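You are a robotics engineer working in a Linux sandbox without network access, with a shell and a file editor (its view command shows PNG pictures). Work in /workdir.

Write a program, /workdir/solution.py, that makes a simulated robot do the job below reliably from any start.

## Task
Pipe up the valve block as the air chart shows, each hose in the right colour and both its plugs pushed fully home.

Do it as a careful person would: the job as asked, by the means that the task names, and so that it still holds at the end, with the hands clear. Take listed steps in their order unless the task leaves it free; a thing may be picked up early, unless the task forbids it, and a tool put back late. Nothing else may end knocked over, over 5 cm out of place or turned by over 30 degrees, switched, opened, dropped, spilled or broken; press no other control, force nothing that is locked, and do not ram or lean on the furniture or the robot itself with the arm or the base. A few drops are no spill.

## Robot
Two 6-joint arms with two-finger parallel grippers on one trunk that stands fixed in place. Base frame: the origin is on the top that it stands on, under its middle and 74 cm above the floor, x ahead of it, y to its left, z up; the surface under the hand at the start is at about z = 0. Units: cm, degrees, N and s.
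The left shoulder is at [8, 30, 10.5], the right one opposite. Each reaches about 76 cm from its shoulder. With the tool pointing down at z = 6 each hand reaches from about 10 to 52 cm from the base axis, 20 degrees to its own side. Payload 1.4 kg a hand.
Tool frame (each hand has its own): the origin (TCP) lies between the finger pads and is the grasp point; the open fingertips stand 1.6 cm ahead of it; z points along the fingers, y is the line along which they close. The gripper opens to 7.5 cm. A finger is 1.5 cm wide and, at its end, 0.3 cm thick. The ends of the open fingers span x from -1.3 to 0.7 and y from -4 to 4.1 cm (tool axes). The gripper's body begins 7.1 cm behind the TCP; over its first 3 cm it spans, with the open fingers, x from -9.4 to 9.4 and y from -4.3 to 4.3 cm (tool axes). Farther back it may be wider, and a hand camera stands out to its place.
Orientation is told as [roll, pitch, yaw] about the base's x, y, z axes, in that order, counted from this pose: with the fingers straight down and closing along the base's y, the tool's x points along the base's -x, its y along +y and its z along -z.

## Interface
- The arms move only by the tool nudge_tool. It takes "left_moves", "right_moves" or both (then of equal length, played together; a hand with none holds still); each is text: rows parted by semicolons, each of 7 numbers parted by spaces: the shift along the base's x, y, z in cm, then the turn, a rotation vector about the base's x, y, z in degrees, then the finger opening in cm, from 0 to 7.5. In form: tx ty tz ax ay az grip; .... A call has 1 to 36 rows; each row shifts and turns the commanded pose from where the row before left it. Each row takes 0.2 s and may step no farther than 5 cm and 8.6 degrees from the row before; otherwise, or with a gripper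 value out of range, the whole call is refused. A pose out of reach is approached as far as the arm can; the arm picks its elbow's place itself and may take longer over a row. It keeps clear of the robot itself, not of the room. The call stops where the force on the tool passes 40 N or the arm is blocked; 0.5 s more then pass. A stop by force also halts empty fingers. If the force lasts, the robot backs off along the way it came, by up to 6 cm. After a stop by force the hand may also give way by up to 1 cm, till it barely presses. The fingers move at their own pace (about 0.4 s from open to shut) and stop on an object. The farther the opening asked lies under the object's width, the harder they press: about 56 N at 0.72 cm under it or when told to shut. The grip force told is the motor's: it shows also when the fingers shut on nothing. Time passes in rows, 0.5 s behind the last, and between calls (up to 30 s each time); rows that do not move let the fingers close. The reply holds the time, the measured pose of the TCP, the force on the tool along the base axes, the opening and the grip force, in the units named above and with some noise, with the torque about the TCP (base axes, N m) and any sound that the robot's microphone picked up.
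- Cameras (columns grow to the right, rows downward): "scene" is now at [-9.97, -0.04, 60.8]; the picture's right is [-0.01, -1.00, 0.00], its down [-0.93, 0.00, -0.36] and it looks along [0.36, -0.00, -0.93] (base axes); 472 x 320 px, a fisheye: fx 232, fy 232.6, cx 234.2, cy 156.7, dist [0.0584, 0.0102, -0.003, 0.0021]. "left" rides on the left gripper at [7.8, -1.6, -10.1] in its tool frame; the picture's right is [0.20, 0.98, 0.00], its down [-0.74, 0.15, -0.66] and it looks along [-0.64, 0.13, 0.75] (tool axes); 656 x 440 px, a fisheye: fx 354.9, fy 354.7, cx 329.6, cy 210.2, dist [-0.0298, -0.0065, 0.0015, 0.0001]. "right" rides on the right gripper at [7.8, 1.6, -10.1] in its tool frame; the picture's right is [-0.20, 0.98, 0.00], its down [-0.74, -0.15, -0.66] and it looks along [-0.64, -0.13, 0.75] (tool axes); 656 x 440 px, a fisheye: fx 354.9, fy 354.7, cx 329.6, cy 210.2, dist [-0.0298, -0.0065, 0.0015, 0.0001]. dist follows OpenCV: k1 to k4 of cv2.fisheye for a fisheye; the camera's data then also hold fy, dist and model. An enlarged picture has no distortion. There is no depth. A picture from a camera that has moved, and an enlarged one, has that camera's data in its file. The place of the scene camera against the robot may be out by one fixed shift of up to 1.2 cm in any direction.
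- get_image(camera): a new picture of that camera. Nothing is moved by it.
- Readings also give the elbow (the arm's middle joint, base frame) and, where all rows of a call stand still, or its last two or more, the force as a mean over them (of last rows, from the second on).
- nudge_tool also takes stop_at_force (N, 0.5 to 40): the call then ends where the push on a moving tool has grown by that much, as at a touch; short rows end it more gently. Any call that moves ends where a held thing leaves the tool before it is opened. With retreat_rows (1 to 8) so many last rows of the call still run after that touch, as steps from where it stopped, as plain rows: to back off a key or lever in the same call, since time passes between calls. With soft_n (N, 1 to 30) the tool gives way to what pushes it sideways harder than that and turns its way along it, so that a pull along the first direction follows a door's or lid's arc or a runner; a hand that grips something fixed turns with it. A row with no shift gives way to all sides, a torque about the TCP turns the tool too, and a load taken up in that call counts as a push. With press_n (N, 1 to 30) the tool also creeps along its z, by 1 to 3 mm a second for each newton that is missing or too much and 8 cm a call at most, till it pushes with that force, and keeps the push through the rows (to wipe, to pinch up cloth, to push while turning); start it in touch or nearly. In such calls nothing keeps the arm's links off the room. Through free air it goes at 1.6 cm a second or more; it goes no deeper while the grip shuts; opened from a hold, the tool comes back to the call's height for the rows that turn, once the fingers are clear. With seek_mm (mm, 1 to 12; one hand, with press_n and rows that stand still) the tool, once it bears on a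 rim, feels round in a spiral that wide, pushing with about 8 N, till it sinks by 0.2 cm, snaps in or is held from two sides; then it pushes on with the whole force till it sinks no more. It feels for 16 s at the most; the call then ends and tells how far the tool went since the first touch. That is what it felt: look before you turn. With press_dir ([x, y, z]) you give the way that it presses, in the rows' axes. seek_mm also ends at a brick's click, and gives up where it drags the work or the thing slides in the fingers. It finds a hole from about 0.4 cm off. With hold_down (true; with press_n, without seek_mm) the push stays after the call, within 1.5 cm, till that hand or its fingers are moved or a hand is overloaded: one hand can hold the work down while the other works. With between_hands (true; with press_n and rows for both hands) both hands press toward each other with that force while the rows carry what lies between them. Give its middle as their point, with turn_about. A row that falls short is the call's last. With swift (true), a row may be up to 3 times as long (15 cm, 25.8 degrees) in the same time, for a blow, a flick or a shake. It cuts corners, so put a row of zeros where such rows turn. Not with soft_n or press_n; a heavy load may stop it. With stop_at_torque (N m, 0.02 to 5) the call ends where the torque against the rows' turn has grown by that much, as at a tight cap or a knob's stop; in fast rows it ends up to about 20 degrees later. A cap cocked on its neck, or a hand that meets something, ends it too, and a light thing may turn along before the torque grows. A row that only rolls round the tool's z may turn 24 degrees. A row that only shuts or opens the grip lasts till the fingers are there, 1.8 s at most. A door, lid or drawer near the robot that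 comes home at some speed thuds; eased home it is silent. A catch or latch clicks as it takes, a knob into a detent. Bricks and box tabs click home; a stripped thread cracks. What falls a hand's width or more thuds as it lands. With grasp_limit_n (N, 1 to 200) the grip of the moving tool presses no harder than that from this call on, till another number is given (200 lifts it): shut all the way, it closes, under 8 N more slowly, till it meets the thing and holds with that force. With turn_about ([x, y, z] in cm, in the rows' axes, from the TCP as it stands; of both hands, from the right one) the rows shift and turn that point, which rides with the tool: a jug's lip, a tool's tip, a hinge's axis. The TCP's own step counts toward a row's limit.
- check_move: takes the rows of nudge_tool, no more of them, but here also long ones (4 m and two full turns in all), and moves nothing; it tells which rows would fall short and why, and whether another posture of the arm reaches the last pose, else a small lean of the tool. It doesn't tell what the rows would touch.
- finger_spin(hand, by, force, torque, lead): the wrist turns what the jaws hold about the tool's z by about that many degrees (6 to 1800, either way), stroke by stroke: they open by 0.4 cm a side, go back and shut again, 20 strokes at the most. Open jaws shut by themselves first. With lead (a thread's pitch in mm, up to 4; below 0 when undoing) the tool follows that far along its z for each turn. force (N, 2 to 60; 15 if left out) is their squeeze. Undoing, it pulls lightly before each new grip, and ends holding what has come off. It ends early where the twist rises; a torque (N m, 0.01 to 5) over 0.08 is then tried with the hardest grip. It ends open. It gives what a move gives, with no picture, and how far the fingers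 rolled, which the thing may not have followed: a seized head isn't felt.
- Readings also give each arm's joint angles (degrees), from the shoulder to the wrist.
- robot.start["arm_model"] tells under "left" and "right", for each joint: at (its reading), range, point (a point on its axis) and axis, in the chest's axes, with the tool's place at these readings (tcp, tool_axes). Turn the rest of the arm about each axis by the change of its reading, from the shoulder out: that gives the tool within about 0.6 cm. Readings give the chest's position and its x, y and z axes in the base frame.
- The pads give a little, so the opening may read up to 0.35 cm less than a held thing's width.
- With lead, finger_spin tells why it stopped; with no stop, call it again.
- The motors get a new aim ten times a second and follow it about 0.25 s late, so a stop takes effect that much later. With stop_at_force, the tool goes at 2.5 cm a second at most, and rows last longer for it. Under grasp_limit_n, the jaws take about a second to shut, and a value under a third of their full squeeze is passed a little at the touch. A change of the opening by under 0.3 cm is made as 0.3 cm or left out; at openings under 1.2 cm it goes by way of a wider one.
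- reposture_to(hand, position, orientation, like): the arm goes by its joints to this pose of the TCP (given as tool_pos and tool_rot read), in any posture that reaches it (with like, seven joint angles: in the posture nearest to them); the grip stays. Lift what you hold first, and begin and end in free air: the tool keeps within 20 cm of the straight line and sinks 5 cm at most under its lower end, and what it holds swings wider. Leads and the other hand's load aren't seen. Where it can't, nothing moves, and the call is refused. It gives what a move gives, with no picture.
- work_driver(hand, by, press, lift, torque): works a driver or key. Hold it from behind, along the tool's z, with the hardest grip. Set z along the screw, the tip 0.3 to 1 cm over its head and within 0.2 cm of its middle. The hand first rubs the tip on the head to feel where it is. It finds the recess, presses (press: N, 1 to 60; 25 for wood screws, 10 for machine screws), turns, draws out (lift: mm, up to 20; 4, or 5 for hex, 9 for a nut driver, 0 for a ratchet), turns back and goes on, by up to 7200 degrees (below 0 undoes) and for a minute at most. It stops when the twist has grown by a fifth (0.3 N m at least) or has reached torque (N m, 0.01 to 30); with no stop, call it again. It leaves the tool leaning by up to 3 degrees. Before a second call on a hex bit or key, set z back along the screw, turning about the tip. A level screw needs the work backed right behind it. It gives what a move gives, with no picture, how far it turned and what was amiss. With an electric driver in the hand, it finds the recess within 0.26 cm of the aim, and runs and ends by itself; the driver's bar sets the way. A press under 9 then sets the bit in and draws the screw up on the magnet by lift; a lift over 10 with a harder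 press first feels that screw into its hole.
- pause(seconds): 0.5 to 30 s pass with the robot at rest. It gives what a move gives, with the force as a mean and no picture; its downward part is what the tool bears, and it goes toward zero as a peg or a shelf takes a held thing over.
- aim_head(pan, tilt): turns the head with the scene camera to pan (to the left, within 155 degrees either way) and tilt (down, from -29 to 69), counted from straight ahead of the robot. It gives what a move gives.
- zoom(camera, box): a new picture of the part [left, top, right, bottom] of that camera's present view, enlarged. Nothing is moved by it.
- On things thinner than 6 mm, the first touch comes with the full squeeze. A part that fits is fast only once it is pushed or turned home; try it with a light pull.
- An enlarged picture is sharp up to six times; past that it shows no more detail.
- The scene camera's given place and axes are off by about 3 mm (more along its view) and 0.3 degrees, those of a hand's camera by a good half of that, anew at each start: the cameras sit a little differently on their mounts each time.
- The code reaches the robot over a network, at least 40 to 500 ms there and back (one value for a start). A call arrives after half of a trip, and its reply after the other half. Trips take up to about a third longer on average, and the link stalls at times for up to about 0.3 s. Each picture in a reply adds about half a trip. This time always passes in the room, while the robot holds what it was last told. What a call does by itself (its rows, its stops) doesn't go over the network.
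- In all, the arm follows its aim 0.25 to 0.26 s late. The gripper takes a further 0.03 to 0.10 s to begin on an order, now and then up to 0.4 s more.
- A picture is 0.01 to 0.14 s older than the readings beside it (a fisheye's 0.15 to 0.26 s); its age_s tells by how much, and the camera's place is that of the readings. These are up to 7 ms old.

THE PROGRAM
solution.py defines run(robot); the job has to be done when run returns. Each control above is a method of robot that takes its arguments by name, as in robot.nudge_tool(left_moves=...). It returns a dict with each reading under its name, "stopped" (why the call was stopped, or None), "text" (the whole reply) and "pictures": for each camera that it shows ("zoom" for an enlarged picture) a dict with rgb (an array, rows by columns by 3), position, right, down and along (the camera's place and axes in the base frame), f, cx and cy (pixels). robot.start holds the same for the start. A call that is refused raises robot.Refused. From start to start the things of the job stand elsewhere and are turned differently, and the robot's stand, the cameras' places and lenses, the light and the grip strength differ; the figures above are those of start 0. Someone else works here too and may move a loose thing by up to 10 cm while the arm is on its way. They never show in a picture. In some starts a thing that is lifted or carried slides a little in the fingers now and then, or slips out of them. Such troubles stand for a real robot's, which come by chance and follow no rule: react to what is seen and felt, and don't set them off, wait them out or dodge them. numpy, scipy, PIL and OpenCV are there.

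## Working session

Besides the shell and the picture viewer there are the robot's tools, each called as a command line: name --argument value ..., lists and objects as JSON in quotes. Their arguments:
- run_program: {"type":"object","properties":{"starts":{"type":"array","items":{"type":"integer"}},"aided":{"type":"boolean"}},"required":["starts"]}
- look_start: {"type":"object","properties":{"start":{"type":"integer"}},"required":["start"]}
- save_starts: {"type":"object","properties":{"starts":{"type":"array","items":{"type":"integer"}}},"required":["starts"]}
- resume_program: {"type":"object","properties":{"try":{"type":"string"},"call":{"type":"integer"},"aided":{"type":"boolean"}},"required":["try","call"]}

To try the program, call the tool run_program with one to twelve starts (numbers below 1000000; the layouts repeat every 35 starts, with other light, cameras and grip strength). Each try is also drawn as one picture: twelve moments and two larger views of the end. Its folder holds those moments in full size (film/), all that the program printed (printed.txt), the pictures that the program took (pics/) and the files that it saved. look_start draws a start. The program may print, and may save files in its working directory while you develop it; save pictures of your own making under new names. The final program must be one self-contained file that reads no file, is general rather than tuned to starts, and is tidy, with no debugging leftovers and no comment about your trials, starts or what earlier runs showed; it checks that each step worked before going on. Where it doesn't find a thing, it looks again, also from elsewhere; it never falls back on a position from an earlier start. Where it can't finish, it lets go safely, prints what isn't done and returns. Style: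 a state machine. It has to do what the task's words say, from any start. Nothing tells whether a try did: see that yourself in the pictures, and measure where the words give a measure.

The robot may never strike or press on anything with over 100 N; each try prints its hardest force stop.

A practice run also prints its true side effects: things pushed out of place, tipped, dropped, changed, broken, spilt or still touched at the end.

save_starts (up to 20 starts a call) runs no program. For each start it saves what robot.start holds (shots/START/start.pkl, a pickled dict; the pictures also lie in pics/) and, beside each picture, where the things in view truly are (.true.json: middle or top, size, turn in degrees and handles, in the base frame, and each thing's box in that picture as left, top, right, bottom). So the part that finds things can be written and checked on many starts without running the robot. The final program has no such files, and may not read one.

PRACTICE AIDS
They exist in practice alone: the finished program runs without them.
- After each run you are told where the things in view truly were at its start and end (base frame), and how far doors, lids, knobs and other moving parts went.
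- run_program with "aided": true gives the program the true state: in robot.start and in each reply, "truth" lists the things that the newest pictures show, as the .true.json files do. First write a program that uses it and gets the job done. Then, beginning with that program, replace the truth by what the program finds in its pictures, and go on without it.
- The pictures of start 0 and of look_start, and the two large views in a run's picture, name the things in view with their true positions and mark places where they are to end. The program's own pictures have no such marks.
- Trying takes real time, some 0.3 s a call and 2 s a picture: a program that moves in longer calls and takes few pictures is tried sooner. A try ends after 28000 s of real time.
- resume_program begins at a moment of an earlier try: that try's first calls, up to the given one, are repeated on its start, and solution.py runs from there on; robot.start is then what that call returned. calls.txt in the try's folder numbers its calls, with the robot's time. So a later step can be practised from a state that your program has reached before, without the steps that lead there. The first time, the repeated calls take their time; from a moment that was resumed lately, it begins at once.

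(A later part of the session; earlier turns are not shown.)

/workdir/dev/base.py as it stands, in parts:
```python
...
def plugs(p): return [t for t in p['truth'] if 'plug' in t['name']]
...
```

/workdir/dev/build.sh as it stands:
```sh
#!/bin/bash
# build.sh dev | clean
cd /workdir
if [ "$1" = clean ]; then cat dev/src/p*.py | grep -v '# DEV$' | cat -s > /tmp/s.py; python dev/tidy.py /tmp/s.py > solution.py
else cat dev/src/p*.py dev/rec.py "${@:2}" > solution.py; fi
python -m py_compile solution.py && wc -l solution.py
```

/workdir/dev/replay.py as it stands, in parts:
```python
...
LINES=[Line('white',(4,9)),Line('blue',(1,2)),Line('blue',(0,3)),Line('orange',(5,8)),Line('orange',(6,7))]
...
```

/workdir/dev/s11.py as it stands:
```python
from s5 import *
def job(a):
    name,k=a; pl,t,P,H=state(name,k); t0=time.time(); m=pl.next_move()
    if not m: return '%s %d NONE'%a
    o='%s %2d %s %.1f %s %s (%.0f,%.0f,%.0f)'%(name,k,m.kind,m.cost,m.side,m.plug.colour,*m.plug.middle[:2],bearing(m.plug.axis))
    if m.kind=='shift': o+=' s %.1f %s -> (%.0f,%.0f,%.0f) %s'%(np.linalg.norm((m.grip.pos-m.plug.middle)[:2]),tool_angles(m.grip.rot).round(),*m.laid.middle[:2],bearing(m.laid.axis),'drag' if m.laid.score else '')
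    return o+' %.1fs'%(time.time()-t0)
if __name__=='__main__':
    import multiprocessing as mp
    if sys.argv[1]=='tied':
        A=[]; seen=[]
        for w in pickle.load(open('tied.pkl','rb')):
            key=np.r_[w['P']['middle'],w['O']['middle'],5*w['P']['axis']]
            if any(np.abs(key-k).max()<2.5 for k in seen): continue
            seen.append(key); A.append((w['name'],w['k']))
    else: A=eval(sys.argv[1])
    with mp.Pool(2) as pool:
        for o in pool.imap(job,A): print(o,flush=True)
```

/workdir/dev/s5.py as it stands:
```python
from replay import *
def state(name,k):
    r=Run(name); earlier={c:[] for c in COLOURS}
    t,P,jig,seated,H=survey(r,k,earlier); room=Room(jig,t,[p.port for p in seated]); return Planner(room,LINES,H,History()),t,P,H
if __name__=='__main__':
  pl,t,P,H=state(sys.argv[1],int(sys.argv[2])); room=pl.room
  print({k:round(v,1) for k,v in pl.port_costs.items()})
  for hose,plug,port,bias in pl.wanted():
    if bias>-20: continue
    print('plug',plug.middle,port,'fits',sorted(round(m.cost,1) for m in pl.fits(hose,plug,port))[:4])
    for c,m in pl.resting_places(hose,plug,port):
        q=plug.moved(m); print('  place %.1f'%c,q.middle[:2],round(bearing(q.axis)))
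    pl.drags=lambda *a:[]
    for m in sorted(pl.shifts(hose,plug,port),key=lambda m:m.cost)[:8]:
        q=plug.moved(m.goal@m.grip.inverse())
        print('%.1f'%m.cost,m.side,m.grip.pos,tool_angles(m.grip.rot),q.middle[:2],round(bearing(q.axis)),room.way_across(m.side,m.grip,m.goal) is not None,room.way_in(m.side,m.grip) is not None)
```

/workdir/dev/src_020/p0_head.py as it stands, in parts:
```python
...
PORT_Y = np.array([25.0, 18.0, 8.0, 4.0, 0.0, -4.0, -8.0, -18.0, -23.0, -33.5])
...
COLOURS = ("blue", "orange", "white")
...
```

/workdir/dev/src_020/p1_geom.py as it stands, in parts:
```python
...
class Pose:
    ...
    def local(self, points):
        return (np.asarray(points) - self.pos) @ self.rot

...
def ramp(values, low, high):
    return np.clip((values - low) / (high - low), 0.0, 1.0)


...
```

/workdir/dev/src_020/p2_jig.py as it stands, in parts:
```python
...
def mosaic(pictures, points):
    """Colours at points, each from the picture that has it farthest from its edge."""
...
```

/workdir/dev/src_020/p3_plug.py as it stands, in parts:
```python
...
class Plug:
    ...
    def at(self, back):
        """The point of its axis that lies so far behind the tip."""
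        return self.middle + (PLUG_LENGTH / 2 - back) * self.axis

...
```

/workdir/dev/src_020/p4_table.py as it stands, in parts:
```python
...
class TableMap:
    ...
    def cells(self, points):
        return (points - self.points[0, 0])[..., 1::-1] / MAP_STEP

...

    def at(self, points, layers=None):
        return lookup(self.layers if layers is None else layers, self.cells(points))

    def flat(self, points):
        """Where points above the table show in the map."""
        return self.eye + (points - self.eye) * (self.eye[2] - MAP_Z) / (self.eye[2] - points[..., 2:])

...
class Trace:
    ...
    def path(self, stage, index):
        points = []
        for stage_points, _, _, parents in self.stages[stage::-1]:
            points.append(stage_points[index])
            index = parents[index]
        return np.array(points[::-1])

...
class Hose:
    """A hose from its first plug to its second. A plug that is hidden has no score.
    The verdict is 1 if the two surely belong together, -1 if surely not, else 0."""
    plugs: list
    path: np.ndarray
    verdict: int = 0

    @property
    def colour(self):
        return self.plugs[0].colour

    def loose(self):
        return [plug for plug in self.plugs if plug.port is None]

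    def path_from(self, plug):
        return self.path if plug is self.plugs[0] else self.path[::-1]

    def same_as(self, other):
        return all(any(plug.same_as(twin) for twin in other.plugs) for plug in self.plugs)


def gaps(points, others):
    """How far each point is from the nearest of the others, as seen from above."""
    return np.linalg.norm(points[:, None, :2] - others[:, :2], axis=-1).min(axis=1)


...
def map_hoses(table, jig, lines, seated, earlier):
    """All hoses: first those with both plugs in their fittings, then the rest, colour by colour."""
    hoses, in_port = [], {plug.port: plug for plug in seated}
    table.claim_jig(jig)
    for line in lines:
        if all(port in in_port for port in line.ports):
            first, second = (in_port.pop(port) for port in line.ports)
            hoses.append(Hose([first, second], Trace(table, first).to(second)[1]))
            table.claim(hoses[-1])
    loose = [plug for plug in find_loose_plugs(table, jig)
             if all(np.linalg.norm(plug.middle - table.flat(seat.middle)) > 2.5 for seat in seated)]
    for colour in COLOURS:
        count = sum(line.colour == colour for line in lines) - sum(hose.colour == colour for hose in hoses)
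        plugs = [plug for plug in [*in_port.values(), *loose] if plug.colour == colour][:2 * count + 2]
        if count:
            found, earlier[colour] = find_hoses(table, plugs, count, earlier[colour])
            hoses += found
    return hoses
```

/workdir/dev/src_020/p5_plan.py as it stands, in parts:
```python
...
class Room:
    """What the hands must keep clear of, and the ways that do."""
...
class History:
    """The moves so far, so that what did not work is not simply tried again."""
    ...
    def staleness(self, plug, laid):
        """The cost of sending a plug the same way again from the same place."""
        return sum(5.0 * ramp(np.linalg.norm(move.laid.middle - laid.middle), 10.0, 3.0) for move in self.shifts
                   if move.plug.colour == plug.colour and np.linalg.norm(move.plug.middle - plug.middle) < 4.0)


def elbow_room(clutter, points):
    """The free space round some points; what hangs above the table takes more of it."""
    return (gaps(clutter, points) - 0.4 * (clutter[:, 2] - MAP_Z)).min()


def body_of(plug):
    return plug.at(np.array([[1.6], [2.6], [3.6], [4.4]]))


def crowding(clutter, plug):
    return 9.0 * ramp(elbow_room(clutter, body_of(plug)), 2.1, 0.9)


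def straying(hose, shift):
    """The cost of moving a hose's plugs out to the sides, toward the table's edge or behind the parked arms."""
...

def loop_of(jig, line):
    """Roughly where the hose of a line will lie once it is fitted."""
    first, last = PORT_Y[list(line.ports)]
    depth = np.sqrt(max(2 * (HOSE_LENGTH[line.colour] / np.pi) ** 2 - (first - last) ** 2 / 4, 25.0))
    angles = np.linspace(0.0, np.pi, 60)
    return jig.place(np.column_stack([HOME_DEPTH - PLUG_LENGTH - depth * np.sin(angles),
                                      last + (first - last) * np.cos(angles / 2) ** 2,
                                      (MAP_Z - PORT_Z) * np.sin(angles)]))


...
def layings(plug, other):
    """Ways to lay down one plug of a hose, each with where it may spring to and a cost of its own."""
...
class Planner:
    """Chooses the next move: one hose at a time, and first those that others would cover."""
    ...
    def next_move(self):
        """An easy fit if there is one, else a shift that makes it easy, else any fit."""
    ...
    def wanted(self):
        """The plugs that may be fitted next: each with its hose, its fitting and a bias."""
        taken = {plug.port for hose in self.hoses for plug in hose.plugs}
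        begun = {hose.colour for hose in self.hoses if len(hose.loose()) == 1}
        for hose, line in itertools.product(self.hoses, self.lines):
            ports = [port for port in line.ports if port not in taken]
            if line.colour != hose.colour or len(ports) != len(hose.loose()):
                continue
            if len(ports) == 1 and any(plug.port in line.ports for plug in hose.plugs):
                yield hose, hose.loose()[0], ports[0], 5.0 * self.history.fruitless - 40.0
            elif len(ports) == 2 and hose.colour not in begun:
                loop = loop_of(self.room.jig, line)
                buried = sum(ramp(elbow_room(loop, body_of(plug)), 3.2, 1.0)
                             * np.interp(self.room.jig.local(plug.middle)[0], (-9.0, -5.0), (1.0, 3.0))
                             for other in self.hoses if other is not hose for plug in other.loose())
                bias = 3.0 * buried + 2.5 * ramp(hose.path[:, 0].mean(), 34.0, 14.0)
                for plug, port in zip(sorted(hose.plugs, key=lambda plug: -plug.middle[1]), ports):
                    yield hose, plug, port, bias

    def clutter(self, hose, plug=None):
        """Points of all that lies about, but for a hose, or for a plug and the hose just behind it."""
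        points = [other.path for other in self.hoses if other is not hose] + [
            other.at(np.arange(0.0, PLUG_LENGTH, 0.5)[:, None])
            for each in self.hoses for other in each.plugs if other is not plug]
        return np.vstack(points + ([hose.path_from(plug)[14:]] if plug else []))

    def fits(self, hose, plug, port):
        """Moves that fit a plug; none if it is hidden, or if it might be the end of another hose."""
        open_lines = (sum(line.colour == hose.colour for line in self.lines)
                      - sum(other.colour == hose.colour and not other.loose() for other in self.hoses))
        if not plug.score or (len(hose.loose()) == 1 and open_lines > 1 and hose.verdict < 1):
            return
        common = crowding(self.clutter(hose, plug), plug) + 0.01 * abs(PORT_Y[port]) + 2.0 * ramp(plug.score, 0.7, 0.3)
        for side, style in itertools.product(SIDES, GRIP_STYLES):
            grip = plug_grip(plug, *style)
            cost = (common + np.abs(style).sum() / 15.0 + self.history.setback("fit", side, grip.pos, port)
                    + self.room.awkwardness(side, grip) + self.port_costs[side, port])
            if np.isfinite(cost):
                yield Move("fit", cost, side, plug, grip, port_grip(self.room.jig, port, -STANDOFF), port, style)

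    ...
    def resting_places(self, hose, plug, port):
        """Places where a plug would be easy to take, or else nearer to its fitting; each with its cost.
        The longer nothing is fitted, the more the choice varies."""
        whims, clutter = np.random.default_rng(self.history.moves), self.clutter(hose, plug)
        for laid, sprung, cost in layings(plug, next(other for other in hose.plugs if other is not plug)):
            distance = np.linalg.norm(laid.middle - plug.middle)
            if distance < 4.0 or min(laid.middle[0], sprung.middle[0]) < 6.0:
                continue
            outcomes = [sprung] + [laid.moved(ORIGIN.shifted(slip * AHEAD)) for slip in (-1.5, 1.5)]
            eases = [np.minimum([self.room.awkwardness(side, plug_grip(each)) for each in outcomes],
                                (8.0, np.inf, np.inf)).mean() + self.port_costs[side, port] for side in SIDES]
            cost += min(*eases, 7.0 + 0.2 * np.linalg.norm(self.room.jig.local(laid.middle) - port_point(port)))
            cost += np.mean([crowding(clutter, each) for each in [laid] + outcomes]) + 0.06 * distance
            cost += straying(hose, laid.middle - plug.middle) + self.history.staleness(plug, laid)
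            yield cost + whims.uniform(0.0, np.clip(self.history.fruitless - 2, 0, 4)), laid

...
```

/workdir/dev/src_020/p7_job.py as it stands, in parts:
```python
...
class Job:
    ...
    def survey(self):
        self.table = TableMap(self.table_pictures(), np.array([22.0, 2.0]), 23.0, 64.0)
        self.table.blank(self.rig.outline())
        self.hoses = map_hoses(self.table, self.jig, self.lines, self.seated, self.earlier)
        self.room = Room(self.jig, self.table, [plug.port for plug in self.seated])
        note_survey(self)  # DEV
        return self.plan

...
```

View /workdir/pics/m.png

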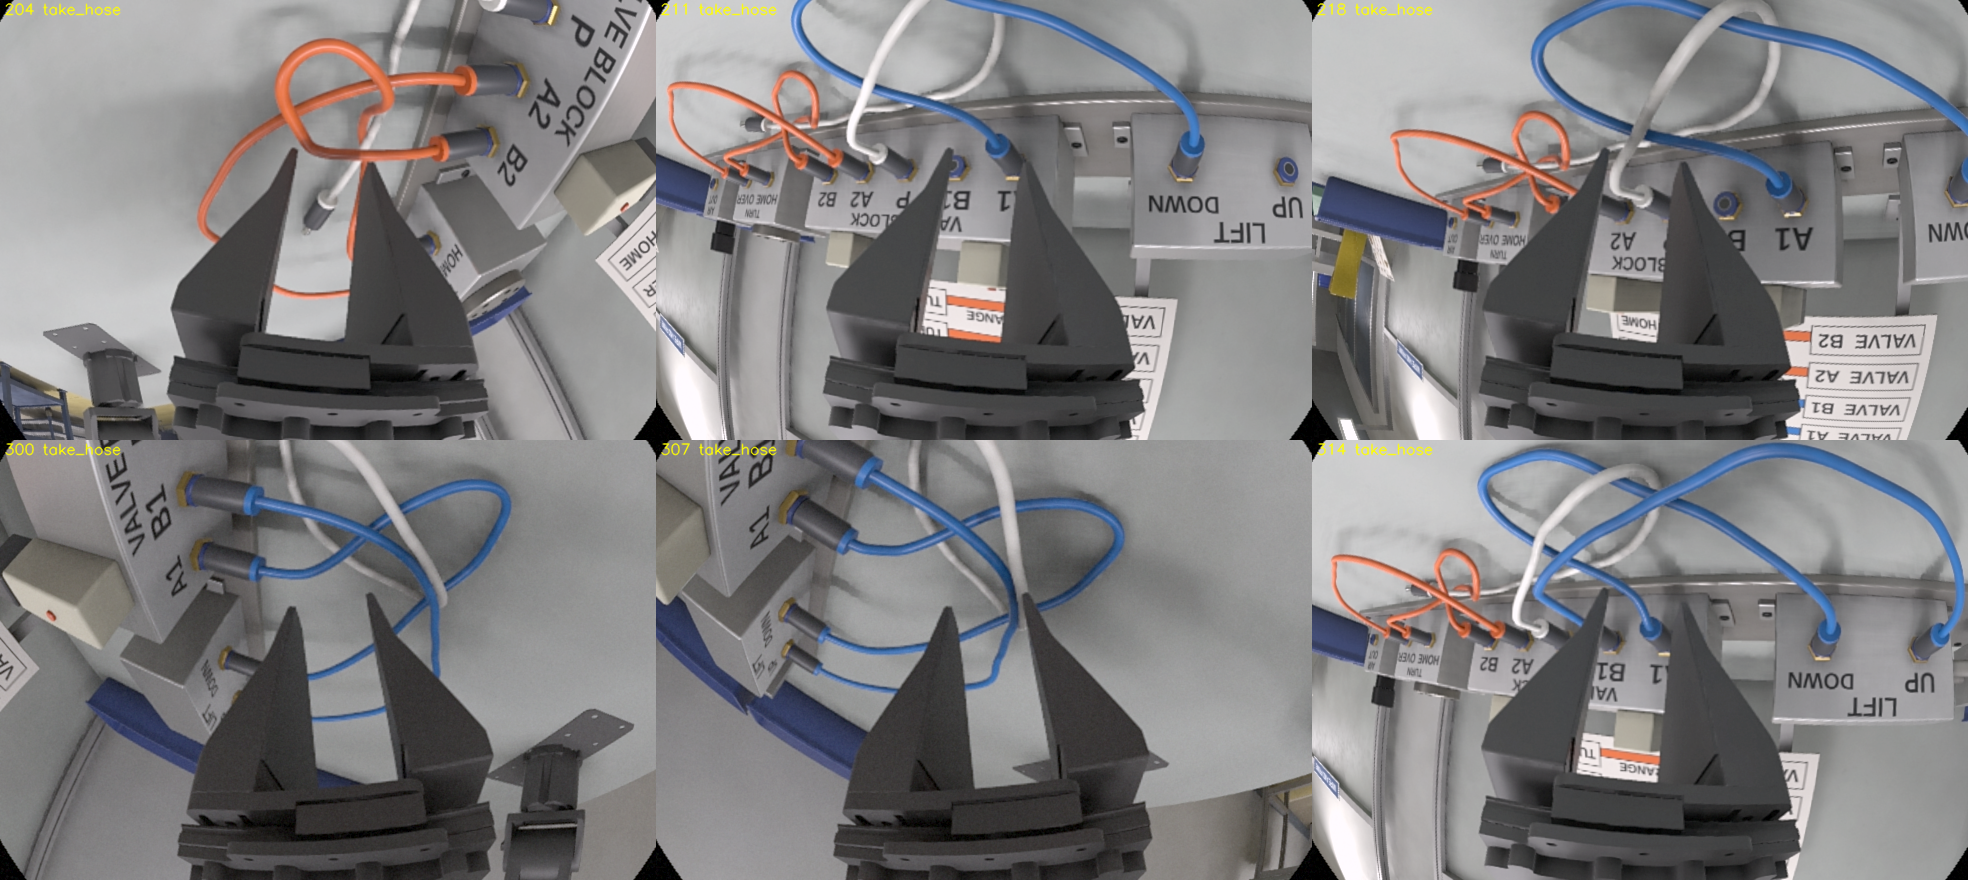

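```bash
cd /workdir/dev; cat > u1.py <<'E'
from s5 import *
def one(a):
    name,k=a
    pl,t,P,H=state(name,k); im=u8(mosaic(P,t.points),0.8).copy()
    for h in H:
        if len(h.loose())<1: continue
        f=t.flat(h.path); f=np.vstack([f,(f[1:]+f[:-1])/2]); c=COLOURS.index(h.colour)
        own=t.at(f,t.unclaimed)[:,c]; al=t.at(f).max(axis=1)
        for q in f[(own<0.25)&(al>0.5)]:
            cv2.circle(im,tuple(int(v) for v in t.cells(q)),9,[(0,255,255),(255,255,0),(255,0,255)][c],1,cv2.LINE_AA)
    im=np.ascontiguousarray(im[::-1,::-1])[40:400,200:1080].copy(); cv2.putText(im,'%s %d'%a,(5,350),0,0.7,(255,255,0),2)
    return im
if __name__=='__main__':
    import multiprocessing as mp
    with mp.Pool(2) as pool: ims=pool.map(one,eval(sys.argv[1]))
    cv2.imwrite('/workdir/pics/m.png',np.vstack([np.hstack(ims[i:i+2]) for i in range(0,len(ims),2)])[...,::-1])
E
python u1.py "[('020_start105',0),('020_start105',4),('020_start105',10),('019_start84',5),('020_start113',0),('020_start114',0),('020_start110',0),('020_start124',0)]"
```

```text
(no output)
```

View /workdir/pics/m.png

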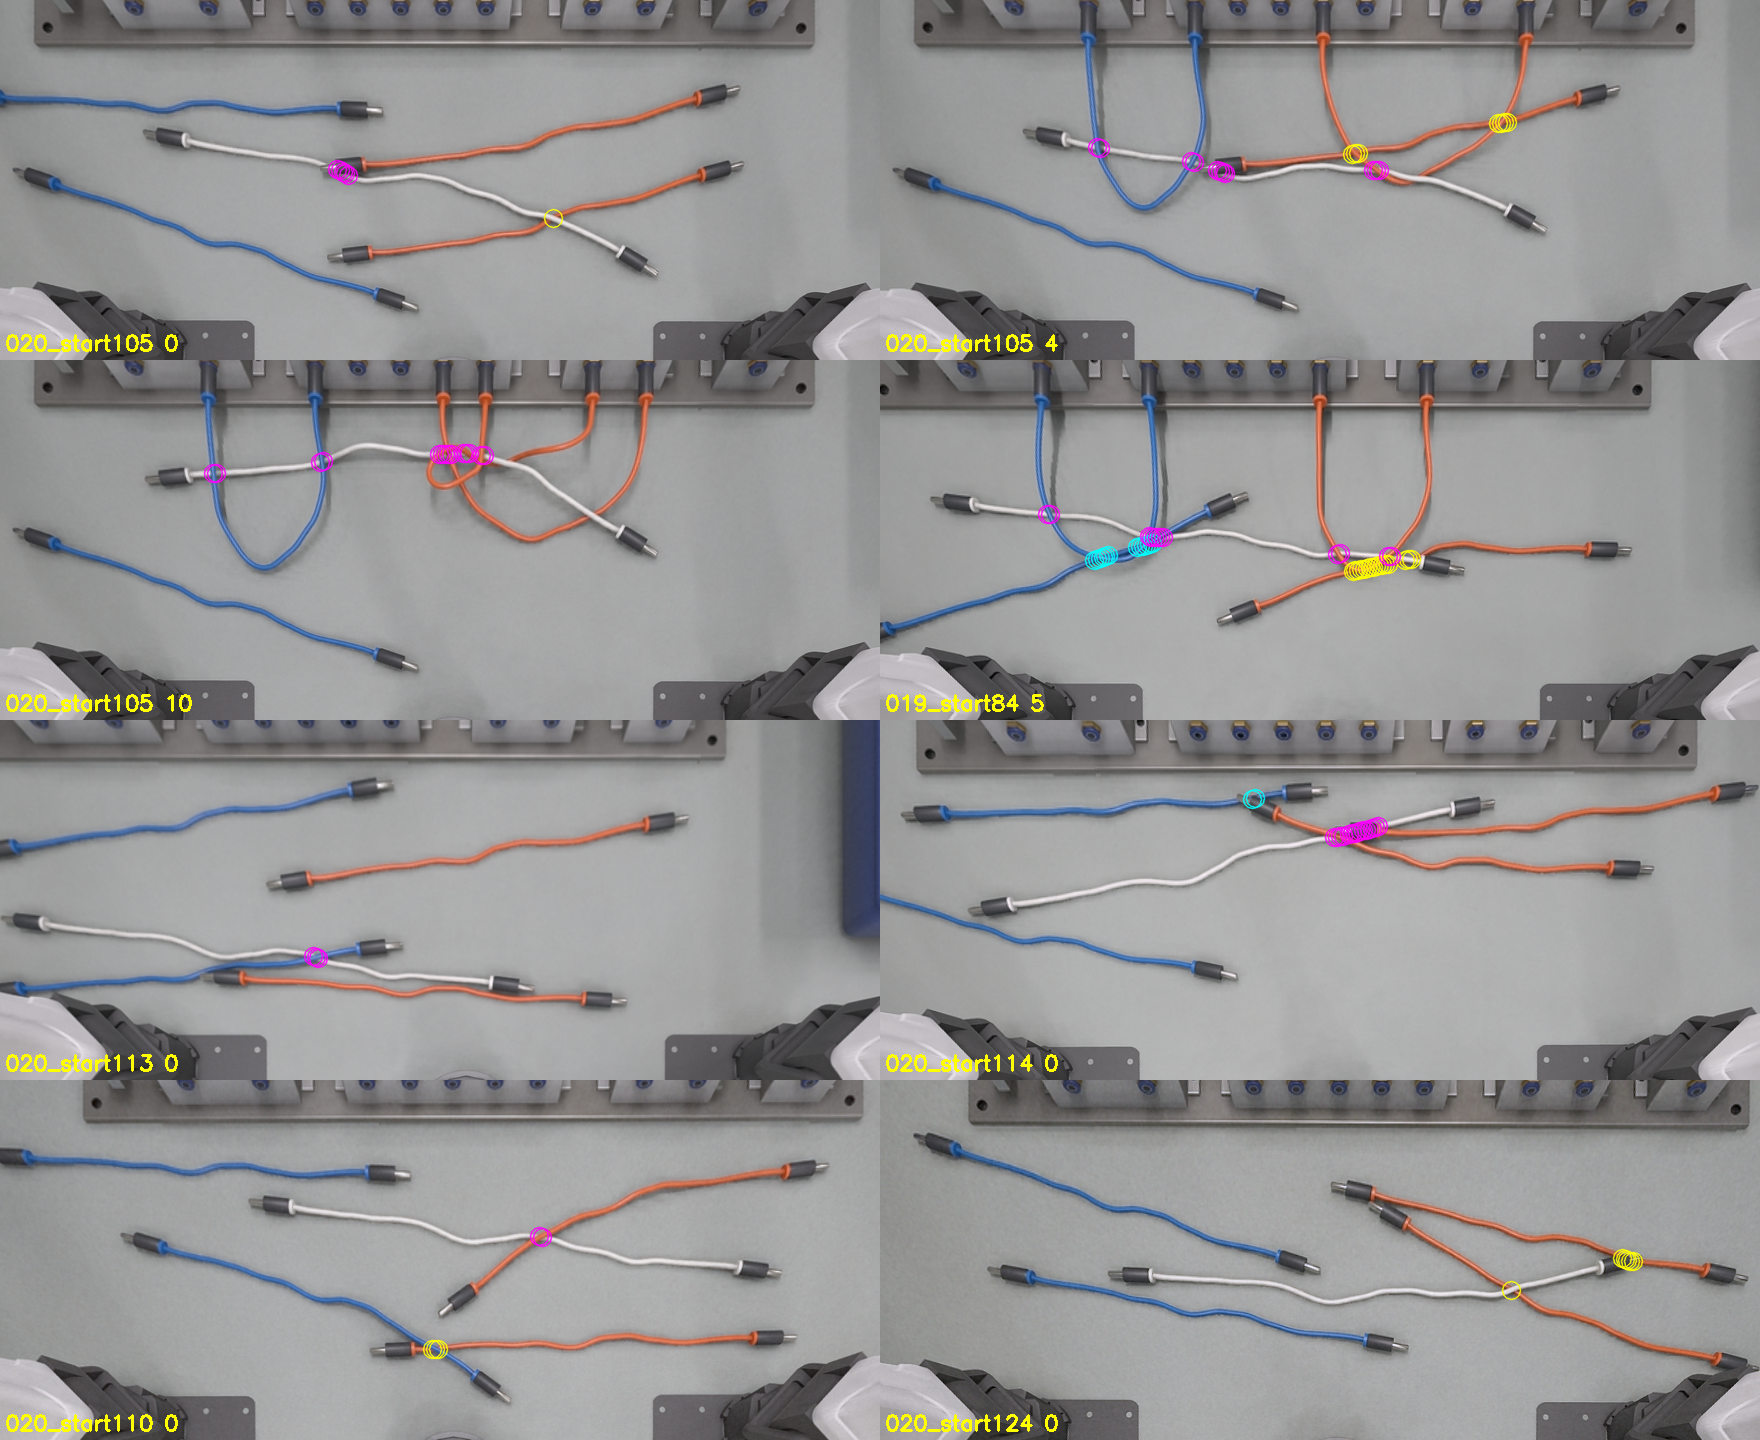

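```bash
cd /workdir/dev; python - <<'E'
p='src/p4_table.py'; s=open(p).read()
s=s.replace('''    def at(self, points, layers=None):''','''    def covered(self, hose):
        """The points at which something else lies across a hose."""
        points = self.flat(np.vstack([hose.path, (hose.path[1:] + hose.path[:-1]) / 2]))
        own = self.at(points, self.unclaimed)[:, COLOURS.index(hose.colour)]
        return points[(own < 0.25) & (self.at(points).max(axis=1) > 0.5)]

    def at(self, points, layers=None):''')
s=s.replace('''    verdict: int = 0

    @property''','''    verdict: int = 0
    covered: np.ndarray = None

    @property''')
s=s.replace('''    def path_from(self, plug):''','''    def other(self, plug):
        return self.plugs[plug is self.plugs[0]]

    def path_from(self, plug):''')
s=s.replace('''            hoses += found
    return hoses''','''            hoses += found
    for hose in hoses:
        hose.covered = table.covered(hose)
    return hoses''')
open(p,'w').write(s)

p='src/p5_plan.py'; s=open(p).read()
s=s.replace('''def loop_of(jig, line):''','''def curling(hose, plug, port):
    """The cost of fitting a hose's second plug from the wrong side, which leaves a curl in it."""
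    seats = [other.port for other in hose.plugs if other.port is not None]
    return sum(4.0 for seat in seats if plug.axis[1] * (PORT_Y[port] - PORT_Y[seat]) < 0 and plug.axis[0] < 0.85)


def nearness(jig, points):
    """From 0 to 1, how close to the blocks points lie, where hanging hoses keep the fingers out."""
    return ramp(jig.local(points)[:, 0], -15.0, -5.0)


def shut_in(jig, points, ports, margin):
    """From 0 to 1, how hard points are to get at once a hose joins two fittings."""
    y = jig.local(points)[:, 1]
    return (nearness(jig, points) * (y > PORT_Y[max(ports)] - margin) * (y < PORT_Y[min(ports)] + margin)).max()


def loop_of(jig, line):''')
old=s[s.index("                loop = loop_of(self.room.jig, line)\n"):s.index("    def clutter(self")]
s=s.replace(old,'''                ends = list(zip(sorted(hose.plugs, key=lambda plug: -plug.middle[1]), ports))
                snarls = [self.snarl(hose, plug, port) for plug, port in ends]
                for (plug, port), snarl in zip(ends, snarls):
                    yield hose, plug, port, self.hindrance(hose, line) + snarl - min(snarls)

    def hindrance(self, hose, line):
        """The cost of fitting a hose before the other loose ones: it may shut them in, bury their
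        plugs, or drag them along from underneath."""
        jig, loop = self.room.jig, loop_of(self.room.jig, line)
        cost = 2.5 * ramp(hose.path[:, 0].mean(), 34.0, 14.0)
        for other in self.hoses:
            if other is not hose and other.loose():
                bodies = [body_of(plug) for plug in other.loose()]
                points = np.vstack([other.path, *bodies])
                cost += (6.0 + 0.2 * np.ptp(loop[:, 1])) * shut_in(jig, points, line.ports, 2.0)
                cost += sum((3.0 + 3.0 * nearness(jig, body).max()) * ramp(elbow_room(loop, body), 3.2, 1.0)
                            for body in bodies)
                cost += 3.0 * (gaps(hose.covered, points) < 0.8).any()
        return cost

    def snarl(self, hose, plug, port):
        """The cost of beginning a hose with this plug: the hose may hook round what lies across it,
        and its other plug may be left shut in."""
        jig, other = self.room.jig, hose.other(plug)
        hooks = (jig.local(hose.covered)[:, 1] - PORT_Y[port]) * np.sign(plug.middle[1] - other.middle[1])
        tail = np.vstack([hose.path_from(other)[:10], body_of(other)])
        trapped = [shut_in(jig, tail, [end.port for end in each.plugs], 5.0) for each in self.hoses if not each.loose()]
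        return 0.6 * hooks.max(initial=0.0) * nearness(jig, hose.covered).max(initial=0.0) + 9.0 * max(trapped, default=0.0)

''')
s=s.replace('''        common = crowding(self.clutter(hose, plug), plug) + 0.01 * abs(PORT_Y[port]) + 2.0 * ramp(plug.score, 0.7, 0.3)
''','''        common = (crowding(self.clutter(hose, plug), plug) + curling(hose, plug, port) + 0.01 * abs(PORT_Y[port])
                  + 2.0 * ramp(plug.score, 0.7, 0.3))
''')
s=s.replace("layings(plug, next(other for other in hose.plugs if other is not plug)):","layings(plug, hose.other(plug)):")
s=s.replace("cost += straying(hose, laid.middle - plug.middle) + self.history.staleness(plug, laid)","cost += straying(hose, laid.middle - plug.middle) + curling(hose, laid, port)\n            cost += self.history.staleness(plug, laid)")
open(p,'w').write(s)
E
cat > u2.py <<'E'
"""planner choice at surveys where a new hose is begun: old (from log) and new"""
from s5 import *
def one(name):
    r=Run(name); out=[]; earlier={c:[] for c in COLOURS}
    for k in eval(sys.argv[2]):
        if k>=len(r.surveys): break
        t,P,jig,seated,H=survey(r,k,earlier); pl=Planner(Room(jig,t,[p.port for p in seated]),LINES,H,History())
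        W=sorted(pl.wanted(),key=lambda w:w[3]); m=pl.next_move()
        out.append('%s %d -> %s | '%(name,k,m and '%s %s (%.0f,%.0f) p%s %.1f'%(m.kind,m.plug.colour[0],*m.plug.middle[:2],m.port,m.cost))+' '.join('%s(%.0f,%.0f)p%d:%.1f'%(p.colour[0],*p.middle[:2],q,b) for h,p,q,b in W[:8]))
    return out
if __name__=='__main__':
    import multiprocessing as mp
    names=sorted(d[14:] for g in sys.argv[1].split(',') for d in glob.glob('/workdir/runs/'+g))
    with mp.Pool(2) as pool:
        for o in pool.imap(one,names): print('\n'.join(o),flush=True)
E
python u2.py '020_start105' "[0,2,4,6,9,10,11]"; python u2.py '019_start76' "[0,3,5,7,10]"; python u2.py '020_*' "[0]"
```

```text
020_start105 0 -> fit o (32,-26) p7 1.8 | o(24,12)p6:0.9 o(32,-26)p7:0.9 o(24,12)p5:2.3 o(32,-26)p8:2.3 b(31,49)p1:8.1 b(30,10)p2:8.1 o(16,11)p6:10.2 o(24,-26)p7:10.2
020_start105 2 -> fit o (32,-26) p7 2.1 | o(32,-26)p7:2.6 o(24,12)p6:6.6 b(31,49)p1:8.1 b(30,10)p2:8.1 b(31,49)p0:16.7 b(30,10)p3:16.7 b(23,43)p1:22.1 b(11,6)p2:22.1
020_start105 4 -> fit o (31,-26) p7 2.1 | o(31,-26)p7:2.7 o(24,12)p6:6.6 b(23,43)p0:18.4 b(11,6)p3:18.4 w(19,-18)p9:22.2 w(27,30)p4:22.6
020_start105 6 -> shift o (26,16) pNone 3.2 | o(26,16)p6:-40.0 w(22,-19)p9:13.8 w(28,29)p4:15.6 b(23,43)p0:20.4 b(11,6)p3:20.4
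020_start105 9 -> fit o (16,-27) p6 5.0 | o(16,-27)p6:-40.0 w(23,-20)p9:13.6 b(23,43)p0:14.9 b(11,6)p3:14.9 w(29,30)p4:17.1
020_start105 10 -> shift w (23,-18) pNone 10.5 | w(23,-18)p9:0.5 w(29,29)p4:9.1 b(23,43)p0:17.6 b(11,6)p3:17.6
020_start105 11 -> shift w (31,-11) pNone 15.1 | w(31,-11)p9:0.6 b(23,43)p0:11.1 b(11,6)p3:11.1 w(27,37)p4:21.5
019_start76 0 -> fit o (28,-44) p7 0.2 | o(33,-5)p5:0.4 o(28,-44)p8:0.4 o(33,-5)p6:0.4 o(28,-44)p7:0.4 b(35,42)p0:10.6 b(32,3)p3:10.6 b(29,48)p1:14.8 b(36,10)p2:14.8
019_start76 3 -> fit o (23,8) p5 0.0 | o(23,8)p5:1.5 o(22,-31)p8:1.5 w(20,19)p4:6.3 w(17,-30)p9:6.3 b(35,42)p0:10.7 b(32,3)p3:10.7 b(29,48)p1:14.6 b(36,10)p2:14.6
019_start76 5 -> fit o (23,8) p5 0.0 | o(23,8)p5:1.5 o(22,-31)p8:1.5 w(20,19)p4:1.9 w(17,-30)p9:1.9 b(36,6)p2:3.6 b(27,43)p1:17.5
019_start76 7 -> fit w (20,19) p4 0.0 | w(20,19)p4:1.9 w(17,-30)p9:1.9 b(36,6)p2:1.9 b(27,43)p1:15.8
019_start76 10 -> shift b (36,6) pNone 7.1 | b(36,6)p2:0.1 b(27,43)p1:14.0
020_start105 0 -> fit o (32,-26) p7 1.8 | o(24,12)p6:0.9 o(32,-26)p7:0.9 o(24,12)p5:2.3 o(32,-26)p8:2.3 b(31,49)p1:8.1 b(30,10)p2:8.1 o(16,11)p6:10.2 o(24,-26)p7:10.2
020_start107 0 -> fit o (32,-7) p5 1.0 | o(32,-7)p5:0.3 o(32,-45)p8:0.3 o(32,-7)p6:1.1 o(32,-45)p7:1.1 b(33,42)p1:6.0 b(31,4)p2:6.0 b(33,42)p0:7.4 b(31,4)p3:7.4
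020_start109 0 -> fit o (30,-4) p6 1.0 | o(30,-4)p6:0.6 o(30,-42)p7:0.6 o(30,-4)p5:1.0 o(30,-42)p8:1.0 b(33,47)p1:9.2 b(32,8)p2:9.2 b(33,47)p0:10.3 b(32,8)p3:10.3
020_start110 0 -> fit o (19,0) p6 0.1 | o(19,0)p6:3.1 o(32,-35)p7:3.1 o(19,0)p5:3.6 o(32,-35)p8:3.6 b(33,46)p0:7.6 b(32,7)p3:7.6 b(33,46)p1:10.1 b(32,7)p2:10.1
020_start112 0 -> fit b (31,11) p2 1.0 | b(36,49)p1:0.1 b(31,11)p2:0.1 o(35,7)p6:2.9 o(35,-32)p7:2.9 o(35,7)p5:4.2 o(35,-32)p8:4.2 b(36,49)p0:6.5 b(31,11)p3:6.5
020_start113 0 -> fit b (28,47) p1 0.2 | b(28,47)p1:0.4 b(34,9)p2:0.4 b(28,47)p0:2.7 b(34,9)p3:2.7 b(14,46)p1:9.8 b(18,8)p2:9.8 b(14,46)p0:14.6 b(18,8)p3:14.6
020_start114 0 -> fit b (31,42) p1 2.1 | b(31,42)p1:8.2 b(34,3)p2:11.1 b(25,50)p1:14.8 b(16,13)p2:14.8 o(30,-2)p6:20.2 o(34,-40)p7:20.2 b(31,42)p0:26.4 b(34,3)p3:26.8
020_start115 0 -> fit b (31,59) p0 1.6 | b(31,59)p0:4.6 b(32,20)p3:4.6 b(31,59)p1:4.7 b(32,20)p2:4.7 o(31,3)p6:9.2 o(28,-36)p7:9.2 o(31,3)p5:10.3 o(28,-36)p8:10.3
020_start120 0 -> fit b (32,39) p1 1.2 | b(32,39)p1:4.4 b(35,0)p2:4.4 b(32,39)p0:5.8 b(35,0)p3:5.8 o(26,-2)p6:10.5 o(17,-39)p7:10.5 o(18,7)p6:12.5 o(20,-32)p7:12.5
020_start124 0 -> fit b (23,4) p2 0.1 | b(35,41)p1:1.3 b(23,4)p2:1.3 b(35,41)p0:1.9 b(23,4)p3:1.9 b(22,33)p1:7.9 b(14,-5)p2:7.9 o(28,-5)p6:10.3 o(13,-40)p7:10.3
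020_start46 0 -> fit b (29,9) p2 0.1 | o(31,0)p5:0.3 o(32,-38)p8:0.3 o(31,0)p6:0.3 o(32,-38)p7:0.3 b(33,47)p1:0.4 b(29,9)p2:0.4 b(33,47)p0:2.8 b(29,9)p3:2.8
020_start86 0 -> fit o (32,-3) p5 1.0 | o(32,-3)p5:2.9 o(33,-42)p8:2.9 o(32,-3)p6:3.2 o(33,-42)p7:3.2 b(33,44)p1:7.0 b(35,5)p2:7.0 b(33,44)p0:7.7 b(35,5)p3:7.7
```

```bash
cd /workdir/dev; python s11.py tied 2>&1 | tail -40 | cut -c1-150; rm -rf src_021; cp -r src src_021; ./build.sh dev
```

```text
017_start18 23 fit 0.1 left blue (11,-4,-112) 0.0s
017_start19  5 shift 3.1 right orange (35,3,38) s 5.6 [36. 36.  0.] -> (16,8,110)  1.3s
017_start19 12 shift 1.3 left white (24,8,90) s 5.0 [-93.   8.   0.] -> (24,4,85)  0.8s
017_start2  3 shift 7.5 left orange (18,9,90) s 14.1 [-75.   8.   0.] -> (12,7,120)  0.8s
017_start2 11 shift 7.4 left white (16,-29,-60) s 14.9 [-98.  36.   0.] -> (23,-37,-85)  0.6s
017_start46  8 shift 5.8 left orange (16,-30,-105) s 5.1 [-98.  36.   0.] -> (26,-30,-70)  0.6s
017_start46 11 shift 8.3 right orange (21,-33,-98) s 16.5 [82.  8.  0.] -> (27,-34,-75)  0.6s
017_start46 13 shift 10.8 right orange (20,-31,-98) s 5.8 [96.  8.  0.] -> (27,-34,-75)  0.7s
018_start18  6 shift 3.9 left orange (10,-26,-120) s 9.0 [-118.   36.    0.] -> (25,-35,-80)  0.7s
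018_start18 22 shift 3.4 left blue (27,12,45) s 7.0 [-120.    8.    0.] -> (27,35,70)  1.9s
018_start18 26 shift 12.1 left white (1,-8,-120) s 18.0 [-139.   36.    0.] -> (23,-37,-85)  0.4s
018_start18 27 shift 7.3 left white (5,1,-105) s 12.3 [-120.   36.    0.] -> (23,-37,-85)  0.7s
018_start18 28 shift 8.2 left white (2,12,-142) s 5.5 [-139.   36.    0.] -> (27,-28,-70)  1.3s
018_start18 29 shift 14.0 left white (9,20,-150) s 13.3 [9. 8. 0.] -> (14,22,-150) drag 1.5s
018_start35  5 shift 2.1 left orange (27,11,75) s 7.1 [-114.    8.    0.] -> (19,14,100)  0.8s
018_start35 15 shift 1.8 left white (31,11,75) s 6.0 [-114.    8.    0.] -> (24,8,85)  0.7s
018_start38  6 shift 4.0 left orange (12,-28,-120) s 10.1 [-124.   36.    0.] -> (25,-35,-80)  0.7s
018_start38 13 shift 5.5 right white (10,-23,-75) s 9.8 [104.   8.  21.] -> (23,-38,-85)  0.4s
018_start46  6 shift 3.4 right orange (11,-23,-120) s 9.7 [49.  8.  0.] -> (27,-34,-75)  0.7s
018_start46 30 shift 3.0 right orange (11,-20,-120) s 7.4 [60.  8.  0.] -> (25,-35,-80)  1.5s
018_start46 31 shift 3.4 right blue (14,30,112) s 7.9 [108.  36.   0.] -> (28,30,70)  1.8s
018_start47  3 shift 1.4 left orange (27,5,45) s 4.8 [-127.    8.    0.] -> (22,8,90)  0.9s
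018_start47  4 shift 7.7 left orange (18,6,82) s 4.7 [-90.   8.   0.] -> (22,8,90)  0.8s
018_start48  5 shift 3.6 left blue (17,32,98) s 10.5 [-78.   8.   0.] -> (27,30,70)  0.5s
018_start48  9 shift 3.9 right blue (11,26,120) s 8.9 [123.  36.   0.] -> (24,35,80)  0.6s
018_start48 13 shift 7.9 right orange (16,-28,-98) s 8.6 [83.  8.  0.] -> (26,-31,-75)  0.7s
018_start51  9 shift 1.7 left blue (27,-6,-53) s 4.5 [-48.   8.   0.] -> (15,-8,-110)  0.9s
018_start51 15 shift 6.4 right white (12,-26,-75) s 10.6 [100.   8.  21.] -> (23,-38,-85)  0.4s
018_start51 16 shift 4.8 right white (9,-20,-75) s 5.0 [105.   8.  21.] -> (23,-38,-85)  0.4s
018_start51 18 shift 4.7 left white (11,-29,-158) s 8.3 [-92.  36.   0.] -> (25,-33,-80)  0.5s
018_start51 22 shift 3.3 right white (11,-25,-120) s 9.2 [111.   8.   0.] -> (23,-38,-85)  0.5s
018_start51 25 shift 3.1 right white (7,-19,-120) s 7.4 [85.  8.  0.] -> (23,-38,-85)  0.4s
018_start51 32 shift 6.4 left white (5,2,150) s 8.1 [-155.   36.    0.] -> (25,-33,-80)  1.0s
018_start51 34 shift 6.7 left white (2,6,158) s 8.6 [-159.   36.    0.] -> (25,-33,-80)  0.9s
018_start51 35 shift 5.2 right white (7,-1,172) s 8.6 [51.  8.  0.] -> (23,-38,-85)  1.1s
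018_start51 38 shift 3.2 right white (12,-8,-158) s 4.5 [28.  8.  0.] -> (23,-38,-85)  1.1s
018_start51 40 shift 2.8 right white (15,-11,-135) s 4.4 [43.  8.  0.] -> (23,-38,-85)  1.0s
018_start51 43 shift 3.2 right white (18,-12,-135) s 5.9 [70.  8.  0.] -> (23,-38,-85)  0.9s
018_start76 15 shift 10.4 right blue (36,-7,-53) s 11.7 [120.   8.   0.] -> (18,-8,-105)  0.8s
018_start81 25 shift 10.5 right orange (27,-33,-67) s 4.4 [-71.   8.   0.] -> (23,-36,-85)  0.6s
2024 solution.py
```

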